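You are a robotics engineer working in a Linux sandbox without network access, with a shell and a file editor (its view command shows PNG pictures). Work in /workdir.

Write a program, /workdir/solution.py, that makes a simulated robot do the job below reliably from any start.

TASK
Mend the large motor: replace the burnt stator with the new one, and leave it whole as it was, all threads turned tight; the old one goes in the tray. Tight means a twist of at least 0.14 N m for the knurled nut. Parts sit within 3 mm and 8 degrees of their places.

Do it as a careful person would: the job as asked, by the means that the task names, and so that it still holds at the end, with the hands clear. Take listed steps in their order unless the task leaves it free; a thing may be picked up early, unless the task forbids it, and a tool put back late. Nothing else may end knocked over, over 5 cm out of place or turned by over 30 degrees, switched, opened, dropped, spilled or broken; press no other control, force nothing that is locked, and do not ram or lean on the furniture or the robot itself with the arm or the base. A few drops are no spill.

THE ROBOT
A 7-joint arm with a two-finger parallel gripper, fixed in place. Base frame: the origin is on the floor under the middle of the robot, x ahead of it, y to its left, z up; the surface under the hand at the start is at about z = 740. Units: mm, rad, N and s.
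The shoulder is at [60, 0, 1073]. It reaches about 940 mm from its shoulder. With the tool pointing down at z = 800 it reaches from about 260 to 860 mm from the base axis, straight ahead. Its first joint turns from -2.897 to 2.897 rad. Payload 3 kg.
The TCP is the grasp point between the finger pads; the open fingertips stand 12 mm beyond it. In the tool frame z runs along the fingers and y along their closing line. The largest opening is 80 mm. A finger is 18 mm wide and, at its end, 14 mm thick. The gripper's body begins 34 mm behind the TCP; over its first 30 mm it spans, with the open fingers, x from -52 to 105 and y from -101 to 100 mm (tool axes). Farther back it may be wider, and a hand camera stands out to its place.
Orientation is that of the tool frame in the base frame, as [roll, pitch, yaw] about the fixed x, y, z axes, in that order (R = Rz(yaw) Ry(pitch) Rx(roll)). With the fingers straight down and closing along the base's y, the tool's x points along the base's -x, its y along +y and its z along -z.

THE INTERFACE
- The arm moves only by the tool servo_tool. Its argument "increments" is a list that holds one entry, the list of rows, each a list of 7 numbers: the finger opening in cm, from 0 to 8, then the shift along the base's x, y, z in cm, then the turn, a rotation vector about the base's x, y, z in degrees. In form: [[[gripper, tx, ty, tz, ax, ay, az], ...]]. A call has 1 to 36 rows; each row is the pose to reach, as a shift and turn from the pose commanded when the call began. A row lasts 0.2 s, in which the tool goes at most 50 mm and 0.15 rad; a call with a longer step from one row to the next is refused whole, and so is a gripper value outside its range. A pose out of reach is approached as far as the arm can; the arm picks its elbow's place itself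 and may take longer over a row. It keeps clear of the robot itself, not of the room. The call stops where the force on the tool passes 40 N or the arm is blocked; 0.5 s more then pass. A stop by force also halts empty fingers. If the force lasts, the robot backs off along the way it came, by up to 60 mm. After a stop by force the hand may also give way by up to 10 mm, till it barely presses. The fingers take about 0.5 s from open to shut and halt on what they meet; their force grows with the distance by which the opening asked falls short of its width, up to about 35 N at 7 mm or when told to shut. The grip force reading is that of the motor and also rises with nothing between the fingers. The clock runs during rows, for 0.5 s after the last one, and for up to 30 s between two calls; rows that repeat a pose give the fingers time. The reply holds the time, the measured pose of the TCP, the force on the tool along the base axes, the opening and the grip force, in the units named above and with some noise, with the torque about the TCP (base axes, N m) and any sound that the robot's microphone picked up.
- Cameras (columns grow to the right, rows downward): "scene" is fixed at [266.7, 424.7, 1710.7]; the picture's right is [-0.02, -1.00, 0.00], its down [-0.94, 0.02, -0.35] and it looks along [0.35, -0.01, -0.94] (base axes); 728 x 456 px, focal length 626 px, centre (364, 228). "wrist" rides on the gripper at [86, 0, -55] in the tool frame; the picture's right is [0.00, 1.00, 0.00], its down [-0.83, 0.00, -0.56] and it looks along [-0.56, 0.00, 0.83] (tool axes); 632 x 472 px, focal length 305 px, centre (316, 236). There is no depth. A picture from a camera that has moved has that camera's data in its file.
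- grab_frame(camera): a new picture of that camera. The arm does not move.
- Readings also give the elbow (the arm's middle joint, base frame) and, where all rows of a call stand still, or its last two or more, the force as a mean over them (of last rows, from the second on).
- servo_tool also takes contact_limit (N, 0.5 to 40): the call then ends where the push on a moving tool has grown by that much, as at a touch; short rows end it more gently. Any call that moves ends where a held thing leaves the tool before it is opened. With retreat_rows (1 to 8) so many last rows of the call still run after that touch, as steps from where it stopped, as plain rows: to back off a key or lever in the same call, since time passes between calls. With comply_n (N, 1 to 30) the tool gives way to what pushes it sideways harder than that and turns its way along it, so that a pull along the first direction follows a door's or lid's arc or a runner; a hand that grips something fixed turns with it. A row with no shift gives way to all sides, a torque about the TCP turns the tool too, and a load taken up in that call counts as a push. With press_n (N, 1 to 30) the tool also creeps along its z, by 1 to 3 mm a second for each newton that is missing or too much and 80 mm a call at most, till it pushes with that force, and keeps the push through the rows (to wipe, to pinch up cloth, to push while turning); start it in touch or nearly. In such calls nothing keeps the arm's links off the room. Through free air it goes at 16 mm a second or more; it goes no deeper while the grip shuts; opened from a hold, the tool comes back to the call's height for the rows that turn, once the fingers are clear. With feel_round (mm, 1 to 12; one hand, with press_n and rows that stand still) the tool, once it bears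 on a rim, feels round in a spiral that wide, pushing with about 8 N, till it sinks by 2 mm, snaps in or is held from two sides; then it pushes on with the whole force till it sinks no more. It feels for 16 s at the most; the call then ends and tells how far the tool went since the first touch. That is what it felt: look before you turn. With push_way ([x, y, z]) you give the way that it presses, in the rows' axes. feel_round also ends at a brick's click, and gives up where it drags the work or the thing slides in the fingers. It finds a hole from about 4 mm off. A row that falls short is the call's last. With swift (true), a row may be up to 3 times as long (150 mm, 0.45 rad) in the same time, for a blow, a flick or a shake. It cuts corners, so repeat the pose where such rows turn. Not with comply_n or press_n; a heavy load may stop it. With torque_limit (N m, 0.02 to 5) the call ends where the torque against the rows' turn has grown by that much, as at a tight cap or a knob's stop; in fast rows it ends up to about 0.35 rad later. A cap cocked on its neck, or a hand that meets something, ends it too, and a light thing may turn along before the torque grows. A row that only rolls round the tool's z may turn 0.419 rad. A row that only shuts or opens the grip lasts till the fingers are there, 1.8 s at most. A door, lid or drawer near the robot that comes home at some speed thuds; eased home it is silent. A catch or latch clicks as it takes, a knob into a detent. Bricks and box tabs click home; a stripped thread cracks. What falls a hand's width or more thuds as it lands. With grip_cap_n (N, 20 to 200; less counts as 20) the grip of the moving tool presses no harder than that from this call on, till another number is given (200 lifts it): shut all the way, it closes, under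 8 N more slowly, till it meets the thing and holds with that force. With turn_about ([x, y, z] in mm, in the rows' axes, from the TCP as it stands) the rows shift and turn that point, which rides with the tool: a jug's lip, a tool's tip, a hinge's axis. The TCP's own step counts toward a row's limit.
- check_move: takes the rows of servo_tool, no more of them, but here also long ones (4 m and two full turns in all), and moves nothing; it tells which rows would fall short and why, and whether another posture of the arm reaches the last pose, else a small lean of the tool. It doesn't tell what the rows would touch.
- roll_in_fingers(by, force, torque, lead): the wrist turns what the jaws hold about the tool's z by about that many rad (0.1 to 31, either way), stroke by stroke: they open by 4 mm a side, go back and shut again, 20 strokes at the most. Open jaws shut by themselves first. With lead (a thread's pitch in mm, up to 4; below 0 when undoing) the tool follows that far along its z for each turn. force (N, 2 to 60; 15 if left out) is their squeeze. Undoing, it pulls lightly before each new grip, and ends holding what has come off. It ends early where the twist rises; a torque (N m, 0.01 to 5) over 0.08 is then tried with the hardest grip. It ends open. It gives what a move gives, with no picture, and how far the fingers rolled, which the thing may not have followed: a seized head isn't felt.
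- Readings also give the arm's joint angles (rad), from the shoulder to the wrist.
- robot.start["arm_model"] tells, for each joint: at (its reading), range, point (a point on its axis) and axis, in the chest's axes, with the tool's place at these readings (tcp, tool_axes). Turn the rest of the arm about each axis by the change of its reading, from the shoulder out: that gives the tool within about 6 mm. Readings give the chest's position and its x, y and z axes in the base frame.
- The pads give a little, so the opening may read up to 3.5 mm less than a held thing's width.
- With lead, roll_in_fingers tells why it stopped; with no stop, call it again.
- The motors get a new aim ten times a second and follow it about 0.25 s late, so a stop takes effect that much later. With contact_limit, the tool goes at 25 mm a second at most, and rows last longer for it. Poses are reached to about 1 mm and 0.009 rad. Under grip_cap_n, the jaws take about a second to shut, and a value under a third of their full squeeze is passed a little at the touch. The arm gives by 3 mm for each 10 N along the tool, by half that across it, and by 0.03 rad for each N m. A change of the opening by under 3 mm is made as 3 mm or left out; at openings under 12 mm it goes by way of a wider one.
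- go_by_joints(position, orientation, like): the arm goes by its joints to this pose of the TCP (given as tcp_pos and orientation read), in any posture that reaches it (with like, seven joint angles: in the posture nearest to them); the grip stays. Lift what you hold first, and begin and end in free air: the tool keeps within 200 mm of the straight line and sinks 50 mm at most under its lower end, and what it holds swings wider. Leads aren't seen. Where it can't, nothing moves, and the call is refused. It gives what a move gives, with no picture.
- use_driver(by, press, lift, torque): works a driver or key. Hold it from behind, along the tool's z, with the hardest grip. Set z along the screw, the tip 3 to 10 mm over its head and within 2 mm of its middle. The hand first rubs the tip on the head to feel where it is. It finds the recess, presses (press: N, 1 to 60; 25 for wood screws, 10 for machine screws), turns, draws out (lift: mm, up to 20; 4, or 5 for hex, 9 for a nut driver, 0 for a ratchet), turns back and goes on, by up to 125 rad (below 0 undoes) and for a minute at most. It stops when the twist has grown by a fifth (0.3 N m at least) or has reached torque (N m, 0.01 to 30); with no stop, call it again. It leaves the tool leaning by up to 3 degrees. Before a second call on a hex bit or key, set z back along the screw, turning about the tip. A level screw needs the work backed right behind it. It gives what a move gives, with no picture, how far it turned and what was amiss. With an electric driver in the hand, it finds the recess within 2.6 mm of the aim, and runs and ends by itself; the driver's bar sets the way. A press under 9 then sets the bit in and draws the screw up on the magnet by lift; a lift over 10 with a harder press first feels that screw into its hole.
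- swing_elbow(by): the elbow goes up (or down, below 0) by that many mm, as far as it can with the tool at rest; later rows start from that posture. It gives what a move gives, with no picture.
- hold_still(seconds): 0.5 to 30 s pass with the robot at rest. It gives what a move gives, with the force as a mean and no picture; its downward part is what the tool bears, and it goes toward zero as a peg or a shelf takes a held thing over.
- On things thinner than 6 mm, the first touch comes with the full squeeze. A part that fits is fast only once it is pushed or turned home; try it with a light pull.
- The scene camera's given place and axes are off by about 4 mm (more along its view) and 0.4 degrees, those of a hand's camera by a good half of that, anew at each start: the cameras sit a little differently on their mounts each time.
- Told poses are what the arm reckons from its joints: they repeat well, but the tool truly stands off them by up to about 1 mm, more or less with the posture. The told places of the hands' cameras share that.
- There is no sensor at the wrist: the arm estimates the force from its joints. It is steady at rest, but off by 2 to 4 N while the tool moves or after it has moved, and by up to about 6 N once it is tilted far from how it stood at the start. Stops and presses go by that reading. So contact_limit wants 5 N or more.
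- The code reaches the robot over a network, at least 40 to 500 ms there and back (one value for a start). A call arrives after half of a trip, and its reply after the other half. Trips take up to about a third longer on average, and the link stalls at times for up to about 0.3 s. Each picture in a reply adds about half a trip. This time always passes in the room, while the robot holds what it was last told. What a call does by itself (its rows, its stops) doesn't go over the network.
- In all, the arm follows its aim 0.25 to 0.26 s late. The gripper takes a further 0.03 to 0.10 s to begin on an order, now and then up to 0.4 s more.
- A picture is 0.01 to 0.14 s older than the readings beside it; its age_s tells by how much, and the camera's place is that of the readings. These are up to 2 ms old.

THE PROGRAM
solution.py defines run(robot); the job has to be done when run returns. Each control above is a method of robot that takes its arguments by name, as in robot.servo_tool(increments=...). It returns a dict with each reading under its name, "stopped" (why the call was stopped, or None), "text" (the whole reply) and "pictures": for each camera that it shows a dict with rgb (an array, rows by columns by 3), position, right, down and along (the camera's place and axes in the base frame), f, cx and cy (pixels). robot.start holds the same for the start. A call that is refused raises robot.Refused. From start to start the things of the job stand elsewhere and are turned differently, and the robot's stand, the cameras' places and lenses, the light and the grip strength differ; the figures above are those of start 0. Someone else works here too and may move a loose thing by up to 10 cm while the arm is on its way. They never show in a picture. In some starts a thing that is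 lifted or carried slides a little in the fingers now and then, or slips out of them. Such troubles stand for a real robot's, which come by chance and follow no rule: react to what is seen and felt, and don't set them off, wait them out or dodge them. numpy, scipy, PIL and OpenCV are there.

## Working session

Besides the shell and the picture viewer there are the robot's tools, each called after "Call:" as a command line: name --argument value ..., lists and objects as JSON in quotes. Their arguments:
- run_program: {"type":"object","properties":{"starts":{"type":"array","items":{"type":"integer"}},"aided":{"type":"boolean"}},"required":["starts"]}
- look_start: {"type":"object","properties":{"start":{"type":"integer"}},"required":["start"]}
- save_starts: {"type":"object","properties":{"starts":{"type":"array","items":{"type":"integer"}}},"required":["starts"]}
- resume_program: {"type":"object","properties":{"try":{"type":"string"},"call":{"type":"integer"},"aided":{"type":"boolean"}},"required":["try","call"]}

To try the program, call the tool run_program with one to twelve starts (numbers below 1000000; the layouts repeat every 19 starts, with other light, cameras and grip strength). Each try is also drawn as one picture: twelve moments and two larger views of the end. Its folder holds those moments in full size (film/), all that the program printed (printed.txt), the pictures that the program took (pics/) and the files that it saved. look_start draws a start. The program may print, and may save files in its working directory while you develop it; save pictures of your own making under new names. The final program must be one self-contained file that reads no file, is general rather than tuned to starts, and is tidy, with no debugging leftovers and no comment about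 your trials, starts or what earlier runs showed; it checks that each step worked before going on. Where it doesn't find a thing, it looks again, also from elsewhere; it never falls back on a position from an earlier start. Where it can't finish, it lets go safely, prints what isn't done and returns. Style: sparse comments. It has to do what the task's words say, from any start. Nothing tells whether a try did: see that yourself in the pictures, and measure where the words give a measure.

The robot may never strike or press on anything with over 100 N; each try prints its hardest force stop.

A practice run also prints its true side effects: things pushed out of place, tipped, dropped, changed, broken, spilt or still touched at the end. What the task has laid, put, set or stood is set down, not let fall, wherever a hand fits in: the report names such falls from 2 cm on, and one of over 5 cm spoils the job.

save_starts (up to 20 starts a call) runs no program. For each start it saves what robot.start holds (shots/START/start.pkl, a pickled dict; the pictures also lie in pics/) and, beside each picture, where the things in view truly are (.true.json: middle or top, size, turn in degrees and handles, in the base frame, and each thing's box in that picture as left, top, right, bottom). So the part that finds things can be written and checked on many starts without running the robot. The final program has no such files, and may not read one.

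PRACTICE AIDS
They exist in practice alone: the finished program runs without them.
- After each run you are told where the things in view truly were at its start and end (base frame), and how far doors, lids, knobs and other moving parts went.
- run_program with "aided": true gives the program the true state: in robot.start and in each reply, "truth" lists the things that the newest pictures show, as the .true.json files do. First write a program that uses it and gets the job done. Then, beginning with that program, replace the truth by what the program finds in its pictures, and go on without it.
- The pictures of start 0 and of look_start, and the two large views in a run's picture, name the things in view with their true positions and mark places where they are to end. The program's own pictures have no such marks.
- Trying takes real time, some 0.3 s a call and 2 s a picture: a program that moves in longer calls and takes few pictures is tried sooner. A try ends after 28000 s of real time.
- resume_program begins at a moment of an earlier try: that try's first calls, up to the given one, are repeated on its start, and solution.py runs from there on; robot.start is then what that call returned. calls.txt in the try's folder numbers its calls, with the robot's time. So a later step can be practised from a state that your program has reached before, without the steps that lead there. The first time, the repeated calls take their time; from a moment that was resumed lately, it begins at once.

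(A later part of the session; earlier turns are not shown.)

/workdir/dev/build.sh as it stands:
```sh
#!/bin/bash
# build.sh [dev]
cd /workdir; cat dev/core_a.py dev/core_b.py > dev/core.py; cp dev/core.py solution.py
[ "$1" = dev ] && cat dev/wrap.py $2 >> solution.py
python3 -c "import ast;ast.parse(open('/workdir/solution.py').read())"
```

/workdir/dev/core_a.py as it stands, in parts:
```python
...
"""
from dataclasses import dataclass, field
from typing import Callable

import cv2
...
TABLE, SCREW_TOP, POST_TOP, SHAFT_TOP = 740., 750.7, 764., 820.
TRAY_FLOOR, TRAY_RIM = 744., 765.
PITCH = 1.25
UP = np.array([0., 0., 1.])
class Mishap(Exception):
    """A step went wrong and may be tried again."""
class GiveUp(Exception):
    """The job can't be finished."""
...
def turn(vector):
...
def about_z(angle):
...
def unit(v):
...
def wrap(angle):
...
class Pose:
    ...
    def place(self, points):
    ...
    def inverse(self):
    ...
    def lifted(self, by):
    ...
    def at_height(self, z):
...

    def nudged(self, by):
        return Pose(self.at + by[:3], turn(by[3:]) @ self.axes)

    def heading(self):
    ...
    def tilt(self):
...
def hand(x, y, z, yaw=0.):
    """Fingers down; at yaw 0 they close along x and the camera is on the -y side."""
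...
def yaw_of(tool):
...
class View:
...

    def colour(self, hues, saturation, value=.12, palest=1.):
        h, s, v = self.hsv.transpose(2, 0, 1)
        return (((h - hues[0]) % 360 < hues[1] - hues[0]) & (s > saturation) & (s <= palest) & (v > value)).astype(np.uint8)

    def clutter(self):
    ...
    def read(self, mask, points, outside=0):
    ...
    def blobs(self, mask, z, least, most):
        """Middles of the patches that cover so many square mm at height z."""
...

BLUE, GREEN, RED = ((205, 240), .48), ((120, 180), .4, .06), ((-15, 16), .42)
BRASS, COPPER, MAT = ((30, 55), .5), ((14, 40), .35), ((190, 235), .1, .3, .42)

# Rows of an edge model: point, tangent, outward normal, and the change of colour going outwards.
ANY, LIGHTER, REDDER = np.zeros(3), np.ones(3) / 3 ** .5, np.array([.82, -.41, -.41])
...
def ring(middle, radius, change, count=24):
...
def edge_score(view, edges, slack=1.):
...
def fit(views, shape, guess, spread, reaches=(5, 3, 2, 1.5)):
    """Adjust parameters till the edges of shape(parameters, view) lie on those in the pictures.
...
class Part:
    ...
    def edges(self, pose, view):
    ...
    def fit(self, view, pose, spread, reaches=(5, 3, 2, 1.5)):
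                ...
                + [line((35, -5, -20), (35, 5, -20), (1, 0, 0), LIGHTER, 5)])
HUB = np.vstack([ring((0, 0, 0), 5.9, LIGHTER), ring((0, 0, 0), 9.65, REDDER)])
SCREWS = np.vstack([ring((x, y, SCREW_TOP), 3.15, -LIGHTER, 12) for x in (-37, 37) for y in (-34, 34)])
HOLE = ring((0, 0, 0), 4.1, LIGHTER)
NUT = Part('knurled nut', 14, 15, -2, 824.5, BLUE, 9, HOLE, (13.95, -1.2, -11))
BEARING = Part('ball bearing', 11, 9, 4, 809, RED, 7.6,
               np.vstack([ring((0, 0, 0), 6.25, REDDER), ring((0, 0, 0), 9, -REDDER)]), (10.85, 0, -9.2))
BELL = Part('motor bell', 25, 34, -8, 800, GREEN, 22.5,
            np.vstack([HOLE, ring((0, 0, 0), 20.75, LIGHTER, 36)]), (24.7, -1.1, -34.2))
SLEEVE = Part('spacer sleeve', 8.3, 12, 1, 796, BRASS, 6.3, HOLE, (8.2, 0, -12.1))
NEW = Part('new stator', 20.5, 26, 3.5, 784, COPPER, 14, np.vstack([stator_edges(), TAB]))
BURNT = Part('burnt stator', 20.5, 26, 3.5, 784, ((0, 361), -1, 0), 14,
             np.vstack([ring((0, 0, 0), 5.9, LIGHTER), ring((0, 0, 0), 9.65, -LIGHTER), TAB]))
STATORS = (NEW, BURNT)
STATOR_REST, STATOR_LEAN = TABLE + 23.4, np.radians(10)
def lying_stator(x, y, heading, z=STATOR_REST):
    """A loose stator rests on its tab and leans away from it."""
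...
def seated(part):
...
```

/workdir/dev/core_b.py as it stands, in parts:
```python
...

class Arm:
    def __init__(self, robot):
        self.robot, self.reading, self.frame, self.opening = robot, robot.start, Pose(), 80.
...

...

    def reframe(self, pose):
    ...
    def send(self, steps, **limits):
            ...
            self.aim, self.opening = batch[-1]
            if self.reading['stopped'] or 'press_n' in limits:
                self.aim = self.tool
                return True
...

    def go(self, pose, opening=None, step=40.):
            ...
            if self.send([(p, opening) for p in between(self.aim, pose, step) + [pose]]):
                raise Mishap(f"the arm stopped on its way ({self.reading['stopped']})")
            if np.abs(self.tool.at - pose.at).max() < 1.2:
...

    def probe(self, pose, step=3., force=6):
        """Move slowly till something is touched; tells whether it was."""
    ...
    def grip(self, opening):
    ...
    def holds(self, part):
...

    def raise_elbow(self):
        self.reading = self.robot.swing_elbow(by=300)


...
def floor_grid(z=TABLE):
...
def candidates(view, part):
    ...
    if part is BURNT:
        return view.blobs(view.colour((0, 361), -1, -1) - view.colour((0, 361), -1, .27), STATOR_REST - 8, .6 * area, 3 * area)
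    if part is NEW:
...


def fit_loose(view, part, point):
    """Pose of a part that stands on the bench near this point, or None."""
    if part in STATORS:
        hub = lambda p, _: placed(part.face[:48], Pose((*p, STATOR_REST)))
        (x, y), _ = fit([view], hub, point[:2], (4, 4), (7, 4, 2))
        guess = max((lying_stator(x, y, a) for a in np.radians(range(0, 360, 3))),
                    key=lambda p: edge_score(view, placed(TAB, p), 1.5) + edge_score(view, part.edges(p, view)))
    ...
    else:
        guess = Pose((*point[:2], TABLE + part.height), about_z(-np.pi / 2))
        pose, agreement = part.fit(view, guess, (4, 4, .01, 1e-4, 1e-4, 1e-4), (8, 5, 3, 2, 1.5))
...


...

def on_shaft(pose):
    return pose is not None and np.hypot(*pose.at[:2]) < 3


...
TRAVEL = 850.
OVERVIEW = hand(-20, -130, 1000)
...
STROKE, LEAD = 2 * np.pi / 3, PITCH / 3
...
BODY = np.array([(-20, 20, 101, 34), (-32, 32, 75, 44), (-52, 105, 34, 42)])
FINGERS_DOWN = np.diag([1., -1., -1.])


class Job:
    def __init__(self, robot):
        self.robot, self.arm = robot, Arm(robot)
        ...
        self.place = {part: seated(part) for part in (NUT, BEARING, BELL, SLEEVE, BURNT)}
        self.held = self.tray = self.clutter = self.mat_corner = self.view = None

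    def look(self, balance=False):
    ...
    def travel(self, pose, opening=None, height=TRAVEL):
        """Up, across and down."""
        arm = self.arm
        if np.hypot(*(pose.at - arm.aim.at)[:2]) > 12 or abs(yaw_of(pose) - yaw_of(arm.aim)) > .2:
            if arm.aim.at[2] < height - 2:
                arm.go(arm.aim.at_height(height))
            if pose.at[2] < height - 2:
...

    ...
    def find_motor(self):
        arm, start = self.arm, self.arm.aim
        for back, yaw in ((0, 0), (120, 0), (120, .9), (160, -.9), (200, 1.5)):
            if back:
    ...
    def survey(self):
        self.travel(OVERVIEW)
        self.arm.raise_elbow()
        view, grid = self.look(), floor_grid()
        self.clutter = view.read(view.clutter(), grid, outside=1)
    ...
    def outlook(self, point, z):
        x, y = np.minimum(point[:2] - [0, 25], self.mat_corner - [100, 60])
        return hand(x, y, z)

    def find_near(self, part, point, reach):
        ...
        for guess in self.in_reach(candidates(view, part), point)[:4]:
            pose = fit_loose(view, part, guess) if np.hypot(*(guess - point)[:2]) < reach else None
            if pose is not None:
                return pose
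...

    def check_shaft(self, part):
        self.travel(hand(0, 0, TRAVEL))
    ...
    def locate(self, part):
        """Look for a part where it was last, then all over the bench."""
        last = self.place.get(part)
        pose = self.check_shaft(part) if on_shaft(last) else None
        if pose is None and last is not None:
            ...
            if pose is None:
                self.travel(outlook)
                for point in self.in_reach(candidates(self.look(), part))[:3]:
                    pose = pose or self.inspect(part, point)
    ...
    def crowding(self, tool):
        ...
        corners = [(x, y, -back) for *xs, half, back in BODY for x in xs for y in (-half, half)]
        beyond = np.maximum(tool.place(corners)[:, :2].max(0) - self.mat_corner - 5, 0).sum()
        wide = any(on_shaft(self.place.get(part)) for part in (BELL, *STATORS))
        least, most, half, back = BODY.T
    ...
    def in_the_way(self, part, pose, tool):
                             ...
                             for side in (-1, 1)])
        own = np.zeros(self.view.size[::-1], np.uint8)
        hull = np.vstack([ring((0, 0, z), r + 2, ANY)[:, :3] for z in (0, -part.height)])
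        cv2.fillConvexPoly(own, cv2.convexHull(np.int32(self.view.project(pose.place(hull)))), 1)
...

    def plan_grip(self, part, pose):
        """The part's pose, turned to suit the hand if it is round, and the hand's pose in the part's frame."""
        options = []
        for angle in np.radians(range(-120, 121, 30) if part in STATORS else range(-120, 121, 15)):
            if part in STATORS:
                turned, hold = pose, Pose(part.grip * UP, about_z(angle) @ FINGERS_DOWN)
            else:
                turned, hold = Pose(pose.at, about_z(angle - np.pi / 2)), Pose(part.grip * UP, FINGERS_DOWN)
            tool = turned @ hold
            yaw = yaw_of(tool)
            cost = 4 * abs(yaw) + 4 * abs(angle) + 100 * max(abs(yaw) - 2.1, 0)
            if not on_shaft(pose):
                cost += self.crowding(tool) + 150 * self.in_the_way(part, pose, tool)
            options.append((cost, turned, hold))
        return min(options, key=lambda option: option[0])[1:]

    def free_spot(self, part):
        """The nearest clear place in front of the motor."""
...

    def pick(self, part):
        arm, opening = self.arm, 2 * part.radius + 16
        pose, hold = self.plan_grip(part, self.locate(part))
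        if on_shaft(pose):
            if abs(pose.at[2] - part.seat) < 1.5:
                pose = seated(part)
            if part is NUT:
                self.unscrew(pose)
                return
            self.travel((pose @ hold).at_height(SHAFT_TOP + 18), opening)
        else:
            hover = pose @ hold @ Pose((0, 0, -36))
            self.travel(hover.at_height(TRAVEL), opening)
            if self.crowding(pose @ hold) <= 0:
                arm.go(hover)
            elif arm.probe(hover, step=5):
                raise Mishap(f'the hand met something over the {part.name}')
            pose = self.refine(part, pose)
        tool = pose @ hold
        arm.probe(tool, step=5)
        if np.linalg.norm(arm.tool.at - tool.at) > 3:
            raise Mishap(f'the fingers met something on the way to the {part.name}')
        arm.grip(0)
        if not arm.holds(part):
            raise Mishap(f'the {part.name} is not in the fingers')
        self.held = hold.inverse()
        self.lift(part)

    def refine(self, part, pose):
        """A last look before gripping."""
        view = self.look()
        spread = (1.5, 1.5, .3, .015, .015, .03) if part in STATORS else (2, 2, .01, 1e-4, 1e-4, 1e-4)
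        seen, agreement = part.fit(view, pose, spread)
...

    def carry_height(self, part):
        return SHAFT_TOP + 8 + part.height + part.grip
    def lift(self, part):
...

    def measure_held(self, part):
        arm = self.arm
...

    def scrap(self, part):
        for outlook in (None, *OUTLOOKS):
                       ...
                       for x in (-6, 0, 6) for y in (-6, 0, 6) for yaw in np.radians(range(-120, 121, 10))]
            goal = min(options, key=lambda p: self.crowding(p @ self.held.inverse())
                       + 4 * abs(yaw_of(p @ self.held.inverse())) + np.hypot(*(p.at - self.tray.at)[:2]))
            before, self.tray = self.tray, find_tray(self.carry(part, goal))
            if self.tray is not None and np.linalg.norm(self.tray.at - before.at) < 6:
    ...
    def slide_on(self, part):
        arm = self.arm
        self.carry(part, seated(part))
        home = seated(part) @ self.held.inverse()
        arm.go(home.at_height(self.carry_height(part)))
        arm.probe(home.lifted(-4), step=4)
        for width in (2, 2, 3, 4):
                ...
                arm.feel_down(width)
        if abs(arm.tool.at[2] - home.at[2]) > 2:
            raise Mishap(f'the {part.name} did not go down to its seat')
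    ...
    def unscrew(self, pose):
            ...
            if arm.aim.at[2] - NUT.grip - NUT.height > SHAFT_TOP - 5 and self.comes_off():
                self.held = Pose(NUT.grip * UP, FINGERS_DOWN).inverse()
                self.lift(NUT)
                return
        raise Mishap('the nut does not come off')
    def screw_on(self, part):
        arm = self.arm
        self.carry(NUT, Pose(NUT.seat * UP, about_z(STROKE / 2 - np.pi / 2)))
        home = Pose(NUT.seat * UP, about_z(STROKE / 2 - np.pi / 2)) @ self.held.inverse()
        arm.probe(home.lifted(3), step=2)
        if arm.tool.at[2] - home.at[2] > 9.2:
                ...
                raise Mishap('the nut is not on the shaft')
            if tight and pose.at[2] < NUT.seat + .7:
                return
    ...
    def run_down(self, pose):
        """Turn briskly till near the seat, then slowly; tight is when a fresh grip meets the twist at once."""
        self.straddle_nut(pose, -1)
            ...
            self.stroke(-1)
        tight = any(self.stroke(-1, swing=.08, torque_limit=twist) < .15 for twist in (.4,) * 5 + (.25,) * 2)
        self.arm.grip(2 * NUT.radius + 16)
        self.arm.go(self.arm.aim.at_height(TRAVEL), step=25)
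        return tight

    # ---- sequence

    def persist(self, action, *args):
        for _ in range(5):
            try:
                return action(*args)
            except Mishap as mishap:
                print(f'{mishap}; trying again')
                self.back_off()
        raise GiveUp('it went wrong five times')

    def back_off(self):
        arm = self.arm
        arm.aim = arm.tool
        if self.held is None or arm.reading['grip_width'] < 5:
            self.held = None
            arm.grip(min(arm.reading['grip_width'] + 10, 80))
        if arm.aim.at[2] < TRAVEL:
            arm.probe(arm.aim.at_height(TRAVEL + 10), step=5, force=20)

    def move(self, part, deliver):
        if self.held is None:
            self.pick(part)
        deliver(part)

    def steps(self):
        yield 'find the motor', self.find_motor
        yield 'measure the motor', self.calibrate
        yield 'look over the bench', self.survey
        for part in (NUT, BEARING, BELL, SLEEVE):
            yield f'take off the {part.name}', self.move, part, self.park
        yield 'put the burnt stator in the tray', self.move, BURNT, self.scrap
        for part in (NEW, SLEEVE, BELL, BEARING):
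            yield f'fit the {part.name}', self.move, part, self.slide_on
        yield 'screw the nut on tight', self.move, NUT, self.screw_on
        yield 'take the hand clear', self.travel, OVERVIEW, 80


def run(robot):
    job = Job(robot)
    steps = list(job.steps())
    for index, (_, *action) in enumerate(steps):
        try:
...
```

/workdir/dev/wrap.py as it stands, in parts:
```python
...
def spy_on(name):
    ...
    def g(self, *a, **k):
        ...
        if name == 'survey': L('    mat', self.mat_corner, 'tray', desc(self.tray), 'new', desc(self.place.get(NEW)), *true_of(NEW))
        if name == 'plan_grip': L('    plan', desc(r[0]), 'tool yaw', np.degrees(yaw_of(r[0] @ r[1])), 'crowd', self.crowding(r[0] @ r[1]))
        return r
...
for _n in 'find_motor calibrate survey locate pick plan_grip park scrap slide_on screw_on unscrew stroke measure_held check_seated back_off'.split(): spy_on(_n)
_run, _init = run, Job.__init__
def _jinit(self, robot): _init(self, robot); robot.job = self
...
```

```bash
cd /workdir; cp dev/core_a.py dev/old_a.py; cp dev/core_b.py dev/old_b.py; python3 - <<'E'
import re
def sub(s,a,b,n=1):
    assert s.count(a)>=1,a
    assert n!=1 or s.count(a)==1,('many',a)
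    return s.replace(a,b)
s=open('dev/core_a.py').read()
s=sub(s,"from dataclasses import dataclass, field\nfrom typing import Callable\n","from dataclasses import dataclass\n")
s=sub(s,'''    def colour(self, hues, saturation, value=.12, palest=1.):
        h, s, v = self.hsv.transpose(2, 0, 1)
        return (((h - hues[0]) % 360 < hues[1] - hues[0]) & (s > saturation) & (s <= palest) & (v > value)).astype(np.uint8)
''','''    def colour(self, hues, saturations, values=(.12, 2)):
        h, s, v = self.hsv.transpose(2, 0, 1)
        return np.uint8(((h - hues[0]) % 360 < hues[1] - hues[0]) & (saturations[0] <= s) & (s <= saturations[1])
                        & (values[0] <= v) & (v <= values[1]))
''')
s=sub(s,'''BLUE, GREEN, RED = ((205, 240), .48), ((120, 180), .4, .06), ((-15, 16), .42)
BRASS, COPPER, MAT = ((30, 55), .5), ((14, 40), .35), ((190, 235), .1, .3, .42)
''','''BLUE, GREEN, RED = ((205, 240), (.48, 1)), ((120, 180), (.4, 1), (.06, 2)), ((-15, 16), (.42, 1))
BRASS, COPPER, BLACK = ((30, 55), (.5, 1)), ((14, 40), (.35, 1)), ((0, 361), (0, 1), (0, .22))
MAT = (190, 235), (.1, .42), (.3, 2)
''')
s=sub(s,"HUB = np.vstack([ring((0, 0, 0), 5.9, LIGHTER), ring((0, 0, 0), 9.65, REDDER)])\n","")
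s=sub(s,"((0, 361), -1, 0), 14,","BLACK, 14,")
s=sub(s,'''    def nudged(self, by):''','''    def upright(self):
        return Pose(self.at, about_z(self.heading()))

    def nudged(self, by):''')
open('dev/core_a.py','w').write(s)

s=open('dev/core_b.py').read()
s=sub(s,'''class Arm:
''','''SHOULDER, STRETCH, WRIST_OUT, WRIST_BACK = (60, 0, 1073), 719, 88, 207


class Arm:
''')
s=sub(s,'''            if self.reading['stopped'] or 'press_n' in limits:
''','''            if self.reading['stopped'] or 'out of reach' in self.reading['text'] or 'press_n' in limits:
''')
s=sub(s,'''({self.reading['stopped']})")''','''({self.reading['stopped'] or 'out of reach'})")''')
s=sub(s,'''    def raise_elbow(self):
        self.reading = self.robot.swing_elbow(by=300)
''','''    def overreach(self, tool):
        """How much nearer the shoulder this pose should be for the arm not to be stretched out."""
        x, y, z = (self.frame @ tool).inverse().place(SHOULDER)
        return max(np.hypot(np.hypot(x, y) - WRIST_OUT, z + WRIST_BACK) - STRETCH + 8, 0)

    def drawn_in(self, tool):
        inward = unit((self.frame.inverse().place(SHOULDER) - tool.at) * [1, 1, 0])
        return Pose(tool.at + 1.1 * self.overreach(tool) * inward, tool.axes)
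''')
s=sub(s,'''        return view.blobs(view.colour((0, 361), -1, -1) - view.colour((0, 361), -1, .27), STATOR_REST - 8, .6 * area, 3 * area)''',
'''        return view.blobs(view.colour(*BLACK), STATOR_REST - 8, .5 * area, 3 * area)''')
s=sub(s,"def fit_loose(view, part, point):","def fit_loose(view, part, point, floor):")
s=sub(s,"Pose((*p, STATOR_REST)))","Pose((*p, top)))")
s=sub(s,'''        hub = lambda''','''        top = floor + STATOR_REST - TABLE
        hub = lambda''')
s=sub(s,"lying_stator(x, y, a)","lying_stator(x, y, a, top)")
s=sub(s,"Pose((*point[:2], TABLE + part.height), about_z(-np.pi / 2))","Pose((*point[:2], floor + part.height), about_z(-np.pi / 2))")
s=sub(s,'''        self.held = self.tray = self.clutter = self.mat_corner = self.view = None
''','''        self.carried = self.held = self.tray = self.clutter = self.mat_corner = self.view = None
        self.askew, self.bad_yaws = False, []
''')
s=sub(s,'''        arm, start = self.arm, self.arm.aim
''','''        arm = self.arm
        arm.reframe(arm.frame.inverse())
        start = arm.aim
''')
s=sub(s,"        self.arm.raise_elbow()\n","")
s=sub(s,"        return hand(x, y, z)\n","        return self.arm.drawn_in(hand(x, y, z))\n")
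s=sub(s,'''            pose = fit_loose(view, part, guess) if np.hypot(*(guess - point)[:2]) < reach else None
''','''            floor = TRAY_FLOOR if self.in_tray(guess) else TABLE
            pose = fit_loose(view, part, guess, floor) if np.hypot(*(guess - point)[:2]) < reach else None
''')
s=sub(s,'''    def check_shaft(self, part):''','''    def in_tray(self, point):
        return self.tray is not None and np.abs(self.tray.inverse().place(point)[:2]).max() < TRAY_INSIDE

    def check_shaft(self, part):''')
s=sub(s,"pose = self.check_shaft(part) if on_shaft(last) else None","pose = self.check_shaft(part) if on_shaft(last, 25) else None")
s=sub(s,'''def on_shaft(pose):
    return pose is not None and np.hypot(*pose.at[:2]) < 3''','''def on_shaft(pose, within=3):
    return pose is not None and np.hypot(*pose.at[:2]) < within''')
s=sub(s,"                self.travel(outlook)\n                for point","                self.travel(self.arm.drawn_in(outlook))\n                for point")
s=sub(s,'''        beyond = np.maximum(tool.place(corners)[:, :2].max(0) - self.mat_corner - 5, 0).sum()
''','''        x, y, z = tool.place(corners).T
        beyond = np.maximum([x.max() - 5, (y - LEAFLET_SLOPE * (z - TABLE)).max()] - self.mat_corner, 0).sum()
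''')
s=sub(s,"FINGERS_DOWN = ","LEAFLET_SLOPE = .3\nFINGERS_DOWN = ")
s=sub(s,'''        own = np.zeros(self.view.size[::-1], np.uint8)
''','''        if self.in_tray(pose.at):
            return np.mean([not self.in_tray(point) for point in points.reshape(-1, 3)])
        own = np.zeros(self.view.size[::-1], np.uint8)
''')
a=s.index("    def plan_grip"); b=s.index("    def free_spot")
s=s[:a]+'''    def plan_grip(self, part, pose):
        """The hand's pose in the part's frame, and whether to ignore the part's lean to get at it."""
        options = []
        for roughly in (False, True):
            for angle in np.radians(range(-120, 121, 30 if part in STATORS else 15)):
                hold = Pose(part.grip * UP, about_z(angle) @ FINGERS_DOWN)
                tool = grip_pose(pose, hold, roughly)
                yaw = yaw_of(tool)
                cost = (4 * abs(yaw) + 4 * abs(angle) + 100 * max(abs(yaw) - 2.1, 0) + 30 * roughly
                        + sum(40 * (abs(yaw - bad) < .4) for bad in self.bad_yaws))
                if not on_shaft(pose):
                    cost += (self.crowding(tool) + 150 * self.in_the_way(part, pose, tool)
                             + 10 * self.arm.overreach(tool @ HOVER))
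                options.append((cost, hold, roughly))
        return min(options, key=lambda option: option[0])[1:]

'''+s[b:]
s=sub(s,'''class Job:
''','''HOVER = Pose((0, 0, -36))


def grip_pose(pose, hold, roughly):
    return (pose.upright().lifted(-3.5) if roughly else pose) @ hold


def carry_height(part):
    """Clear of the shaft, even if the part has slid down to the fingertips."""
    return max(TRAVEL, SHAFT_TOP + 16 + part.height)


class Job:
''')
s=s.replace("FINGERS_DOWN = np.diag([1., -1., -1.])\n\n\nHOVER","FINGERS_DOWN = np.diag([1., -1., -1.])\nHOVER")
a=s.index("    def pick(self"); b=s.index("    def refine")
s=s[:a]+'''    def pick(self, part):
        arm, opening = self.arm, 2 * part.radius + 16
        pose = self.locate(part)
        if on_shaft(pose) and part is NUT:
            self.unscrew(pose)
            return
        hold, self.askew = self.plan_grip(part, pose)
        if on_shaft(pose):
            pose = seated(part) if abs(pose.at[2] - part.seat) < 1.5 else pose
            self.travel((pose @ hold).at_height(max(SHAFT_TOP, pose.at[2]) + 18), opening)
        else:
            hover = grip_pose(pose, hold, self.askew) @ HOVER
            self.travel(hover.at_height(TRAVEL), opening)
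            if self.crowding(hover @ HOVER.inverse()) <= 0:
                arm.go(hover)
            else:
                self.reach_for(part, hover)
            pose = self.refine(part, pose)
        self.reach_for(part, grip_pose(pose, hold, self.askew))
        arm.grip(0)
        if not arm.holds(part):
            del self.place[part]
            raise Mishap(f'the {part.name} is not in the fingers')
        self.lift(part, hold)

    def reach_for(self, part, tool):
        self.arm.probe(tool, step=5)
        if np.linalg.norm(self.arm.tool.at - tool.at) > 3:
            self.bad_yaws.append(yaw_of(tool))
            raise Mishap(f'the hand did not get to the {part.name}')

'''+s[b:]
a=s.index("    def carry_height(self"); b=s.index("    def scrap")
s=s[:a]+'''    def lift(self, part, hold):
        arm = self.arm
        self.carried, self.held = part, hold.inverse()
        top = arm.aim.at_height(carry_height(part))
        if not on_shaft(arm.aim):
            arm.go(top, step=25)
        elif arm.probe(top, step=5, force=15):
            raise Mishap(f'the {part.name} did not come off the shaft')
        self.check_grip(part)

    def check_grip(self, part):
        if not self.arm.holds(part):
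            raise Mishap(f'the {part.name} has left the fingers')

    def carry(self, part, goal):
        """Bring the held part over its goal; returns the picture from there."""
        self.travel((goal @ self.held.inverse()).at_height(carry_height(part)), height=carry_height(part))
        self.check_grip(part)
        return self.look()

    def carry_to_shaft(self, part, goal):
        """Returns the hand's pose at the goal, once the part is seen not to have slid in the fingers."""
        view, tool = self.carry(part, goal), self.arm.tool
        shift = find_slide(view, part, tool, self.held)
        if np.hypot(*shift.at[:2]) > 2 or abs(shift.at[2]) > 3 or max(shift.tilt(), abs(shift.heading())) > .07:
            raise Mishap(f'the {part.name} has slid in the fingers')
        return goal @ self.held.inverse()

    def release(self, part, gap=16):
        arm = self.arm
        self.check_grip(part)
        self.place[part] = arm.tool @ self.held
        arm.grip(2 * part.radius + gap)
        self.carried = None
        arm.go(arm.aim.at_height(TRAVEL), step=25)

    def set_down(self, part, goal, gap=16):
        arm, tool = self.arm, goal @ self.held.inverse()
        arm.go(tool.lifted(25), step=25)
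        if not arm.probe(tool.lifted(-9)) or arm.tool.at[2] > tool.at[2] + 14:
            raise Mishap(f'the {part.name} did not come to rest where it should')
        self.release(part, gap)

    def park(self, part):
        grid = floor_grid()
        for _ in range(4):
            spot = self.free_spot(part)
            goal = Pose(spot + part.height * UP, seated(part).axes)
            view = self.carry(part, goal)
            offset = grid - spot
            below = (np.linalg.norm(offset, axis=2) < part.radius + 22) & (offset @ self.arm.tool.axes[:, 0] > -8)
            blocked = view.read(view.clutter(), grid) & below
            if blocked.sum() < 6:
                self.set_down(part, goal)
                return
            self.clutter |= cv2.dilate(blocked, np.ones((15, 15), np.uint8))
        raise Mishap(f'there is no room for the {part.name}')

'''+s[b:]
s=sub(s,"                self.travel(outlook)\n                self.tray","                self.travel(self.arm.drawn_in(outlook))\n                self.tray")
s=sub(s,'''            goal = min(options, key=lambda p: self.crowding(p @ self.held.inverse())
                       + 4 * abs(yaw_of(p @ self.held.inverse())) + np.hypot(*(p.at - self.tray.at)[:2]))
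''','''            tool = min((option @ self.held.inverse() for option in options),
                       key=lambda t: self.crowding(t) + 10 * self.arm.overreach(t) + 4 * abs(yaw_of(t))
                       + np.hypot(*(t.at - self.tray.at)[:2]))
            goal = tool @ self.held
''')
s=sub(s,'''        self.carry(part, seated(part))
        home = seated(part) @ self.held.inverse()
        arm.go(home.at_height(self.carry_height(part)))
''','''        home = self.carry_to_shaft(part, seated(part))
''')
s=sub(s,"if abs(arm.tool.at[2] - home.at[2]) > 2:","if abs(arm.tool.at[2] - home.at[2]) > 4.5:")
s=sub(s,'''                self.held = Pose(NUT.grip * UP, FINGERS_DOWN).inverse()
                self.lift(NUT)
''','''                self.lift(NUT, Pose(NUT.grip * UP, FINGERS_DOWN))
''')
s=sub(s,'''        self.carry(NUT, Pose(NUT.seat * UP, about_z(STROKE / 2 - np.pi / 2)))
        home = Pose(NUT.seat * UP, about_z(STROKE / 2 - np.pi / 2)) @ self.held.inverse()
''','''        home = self.carry_to_shaft(NUT, hand(0, 0, NUT.seat + NUT.grip, STROKE / 2) @ self.held)
''')
s=sub(s,'''tight is when a fresh grip meets the twist at once."""''','''tight is when three strokes in a row soon meet the twist."""''')
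s=sub(s,'''        tight = any(self.stroke(-1, swing=.08, torque_limit=twist) < .15 for twist in (.4,) * 5 + (.25,) * 2)
''','''        stalls = 0
        for twist in (.4,) * 4 + (.3,) * 3 + (.25,) * 4:
            stalls = stalls + 1 if self.stroke(-1, swing=.08, torque_limit=twist) < .6 else 0
            if stalls == 3:
                break
''')
s=sub(s,"        return tight\n","        return stalls == 3\n")
s=sub(s,"NUT.seat + .7","NUT.seat + .6")
a=s.index("    def persist")
s=s[:a]+'''    def persist(self, action, *args):
        self.bad_yaws = []
        for _ in range(8):
            try:
                return action(*args)
            except Mishap as mishap:
                print(f'Trying again: {mishap}.')
                self.back_off()
        raise GiveUp('a step kept going wrong')

    def back_off(self):
        """Rise gently; the fingers open unless they hold a part that comes along freely."""
        arm = self.arm
        arm.aim = arm.tool
        top = arm.aim.at_height(max(arm.aim.at[2], carry_height(BELL)))
        self.askew = True
        if self.carried and arm.holds(self.carried) and not arm.probe(top, step=5, force=15):
            return
        if self.carried:
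            self.place[self.carried], self.carried = Pose(arm.tool.at), None
        arm.grip(min(arm.reading['grip_width'] + 10, 80))
        arm.probe(top, step=5, force=20)

    def take_off(self, part, deliver):
        if not self.carried:
            self.pick(part)
        deliver(part)

    def put_on(self, part, deliver):
        """A part that sits askew in the fingers is set down and taken afresh."""
        if not self.carried:
            self.pick(part)
        if self.askew:
            self.park(part)
            self.pick(part)
        deliver(part)

    def let_go(self):
        self.back_off()
        if self.carried:
            self.persist(self.take_off, self.carried, self.park)
        self.arm.go(self.arm.aim.at_height(OVERVIEW.at[2]), 80)

    def steps(self):
        yield 'find the motor', self.find_motor
        yield 'measure the motor', self.calibrate
        yield 'look over the bench', self.survey
        for part in (NUT, BEARING, BELL, SLEEVE):
            yield f'take off the {part.name}', self.take_off, part, self.park
        yield 'put the burnt stator in the tray', self.take_off, BURNT, self.scrap
        for part in (NEW, SLEEVE, BELL, BEARING):
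            yield f'fit the {part.name}', self.put_on, part, self.slide_on
        yield 'screw the nut on tight', self.put_on, NUT, self.screw_on
        yield 'take the hand clear', self.travel, OVERVIEW, 80


def run(robot):
    job = Job(robot)
    steps = list(job.steps())
    for index, (_, *action) in enumerate(steps):
        try:
            job.persist(*action)
        except (GiveUp, robot.Refused) as reason:
            print(f'Stopped, as {reason}. Not done:', '; '.join(step[0] for step in steps[index:]))
            with suppress(GiveUp, Mishap, robot.Refused):
                job.let_go()
            return
    print('The motor is mended.')
'''
s=sub(s,'''def on_shaft(pose''','''def find_slide(view, part, tool, held):
    """How a held part has moved from where it was gripped."""
    slides = [tool @ Pose((x, 0, z), turn([0, a, 0])) @ held
              for x in (-3, 0, 3) for z in (0, 2, 4, 6, 8, 10) for a in (-.3, -.15, 0, .15, .3)]
    guess = max(slides, key=lambda p: edge_score(view, part.edges(p, view), 2))
    (still, agreement), (slid, rival) = (part.fit(view, p, (1, 1, 2, .03, .03, .03)) for p in (tool @ held, guess))
    return (tool @ held).inverse() @ (slid if rival > agreement + .1 else still)


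def on_shaft(pose''')
s=sub(s,"        arm = self.arm\n        self.straddle_nut(pose, +1)","        arm, self.askew = self.arm, False\n        self.straddle_nut(pose, +1)")
open('dev/core_b.py','w').write(s)
s=open('dev/core_a.py').read()
s=sub(s,"from dataclasses","from contextlib import suppress\nfrom dataclasses")
s=sub(s,"TRAY_FLOOR, TRAY_RIM = 744., 765.","TRAY_FLOOR, TRAY_RIM, TRAY_INSIDE = 744., 765., 50.")
open('dev/core_a.py','w').write(s)
s=open('dev/wrap.py').read()
s=sub(s,"""desc(r[0]), 'tool yaw', np.degrees(yaw_of(r[0] @ r[1])), 'crowd', self.crowding(r[0] @ r[1]))""","""'roughly', r[1], 'tool yaw %.0f' % np.degrees(yaw_of(grip_pose(a[1], *r))), 'crowd %.0f' % self.crowding(grip_pose(a[1], *r)))
        if name == 'back_off': L('    after', *[(p.name[:8], *true_of(p)[1:]) for p in (NUT, BEARING, BELL, SLEEVE, NEW, BURNT)])""")
s=sub(s,"measure_held","carry_to_shaft")
s=sub(s,"_run, _init =","""_slide = find_slide
def find_slide(*a):
    r = _slide(*a); L('    slide', a[1].name, *desc(r)); return r
_run, _init =""")
open('dev/wrap.py','w').write(s)
E
dev/build.sh dev; python3 - <<'E'
import sys,time; sys.path.insert(0,'/workdir/dev')
from ld import *
from collections import defaultdict
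D=defaultdict(list); t=time.time()
for f,l in pics('runs/017_*','>> measure_held'):
    v=load(f); p=PARTS[l[16:]]; r=find_slide(v,p,v.tool,v.held)
    row=[np.hypot(*r.at[:2]),abs(r.at[2]),r.tilt(),abs(r.heading())]
    # pretend the part was meant to be elsewhere
    hit=[]
    for d in (Pose((0,0,-5)),Pose((3,0,0)),Pose((0,0,0),turn([0,.14,0])),Pose((0,0,-9)),Pose((0,0,-3),turn([0,-.2,0]))):
        q=find_slide(v,p,v.tool,d@v.held); hit.append(np.hypot(*q.at[:2]) > 2 or abs(q.at[2]) > 3 or max(q.tilt(), abs(q.heading())) > .07)
    D[p.name].append(row+hit)
for k,v in D.items(): v=np.array(v,float); print(k,len(v),'max',v[:,:4].max(0).round(3),'detected',v[:,4:].mean(0))
print(time.time()-t)
E
```

```text
knurled nut 17 max [1.47 1.26 0.05 0.  ] detected [1. 1. 1. 1. 1.]
ball bearing 15 max [0.55 0.43 0.02 0.  ] detected [1.   1.   0.87 1.   0.93]
motor bell 15 max [0.73 2.47 0.01 0.  ] detected [1. 1. 1. 1. 1.]
spacer sleeve 15 max [1.17 0.88 0.02 0.  ] detected [1.   0.47 1.   1.   1.  ]
burnt stator 8 max [0.94 1.92 0.04 0.04] detected [1. 1. 1. 1. 1.]
new stator 7 max [0.45 1.84 0.02 0.01] detected [1. 1. 1. 1. 1.]
21.265130043029785
```

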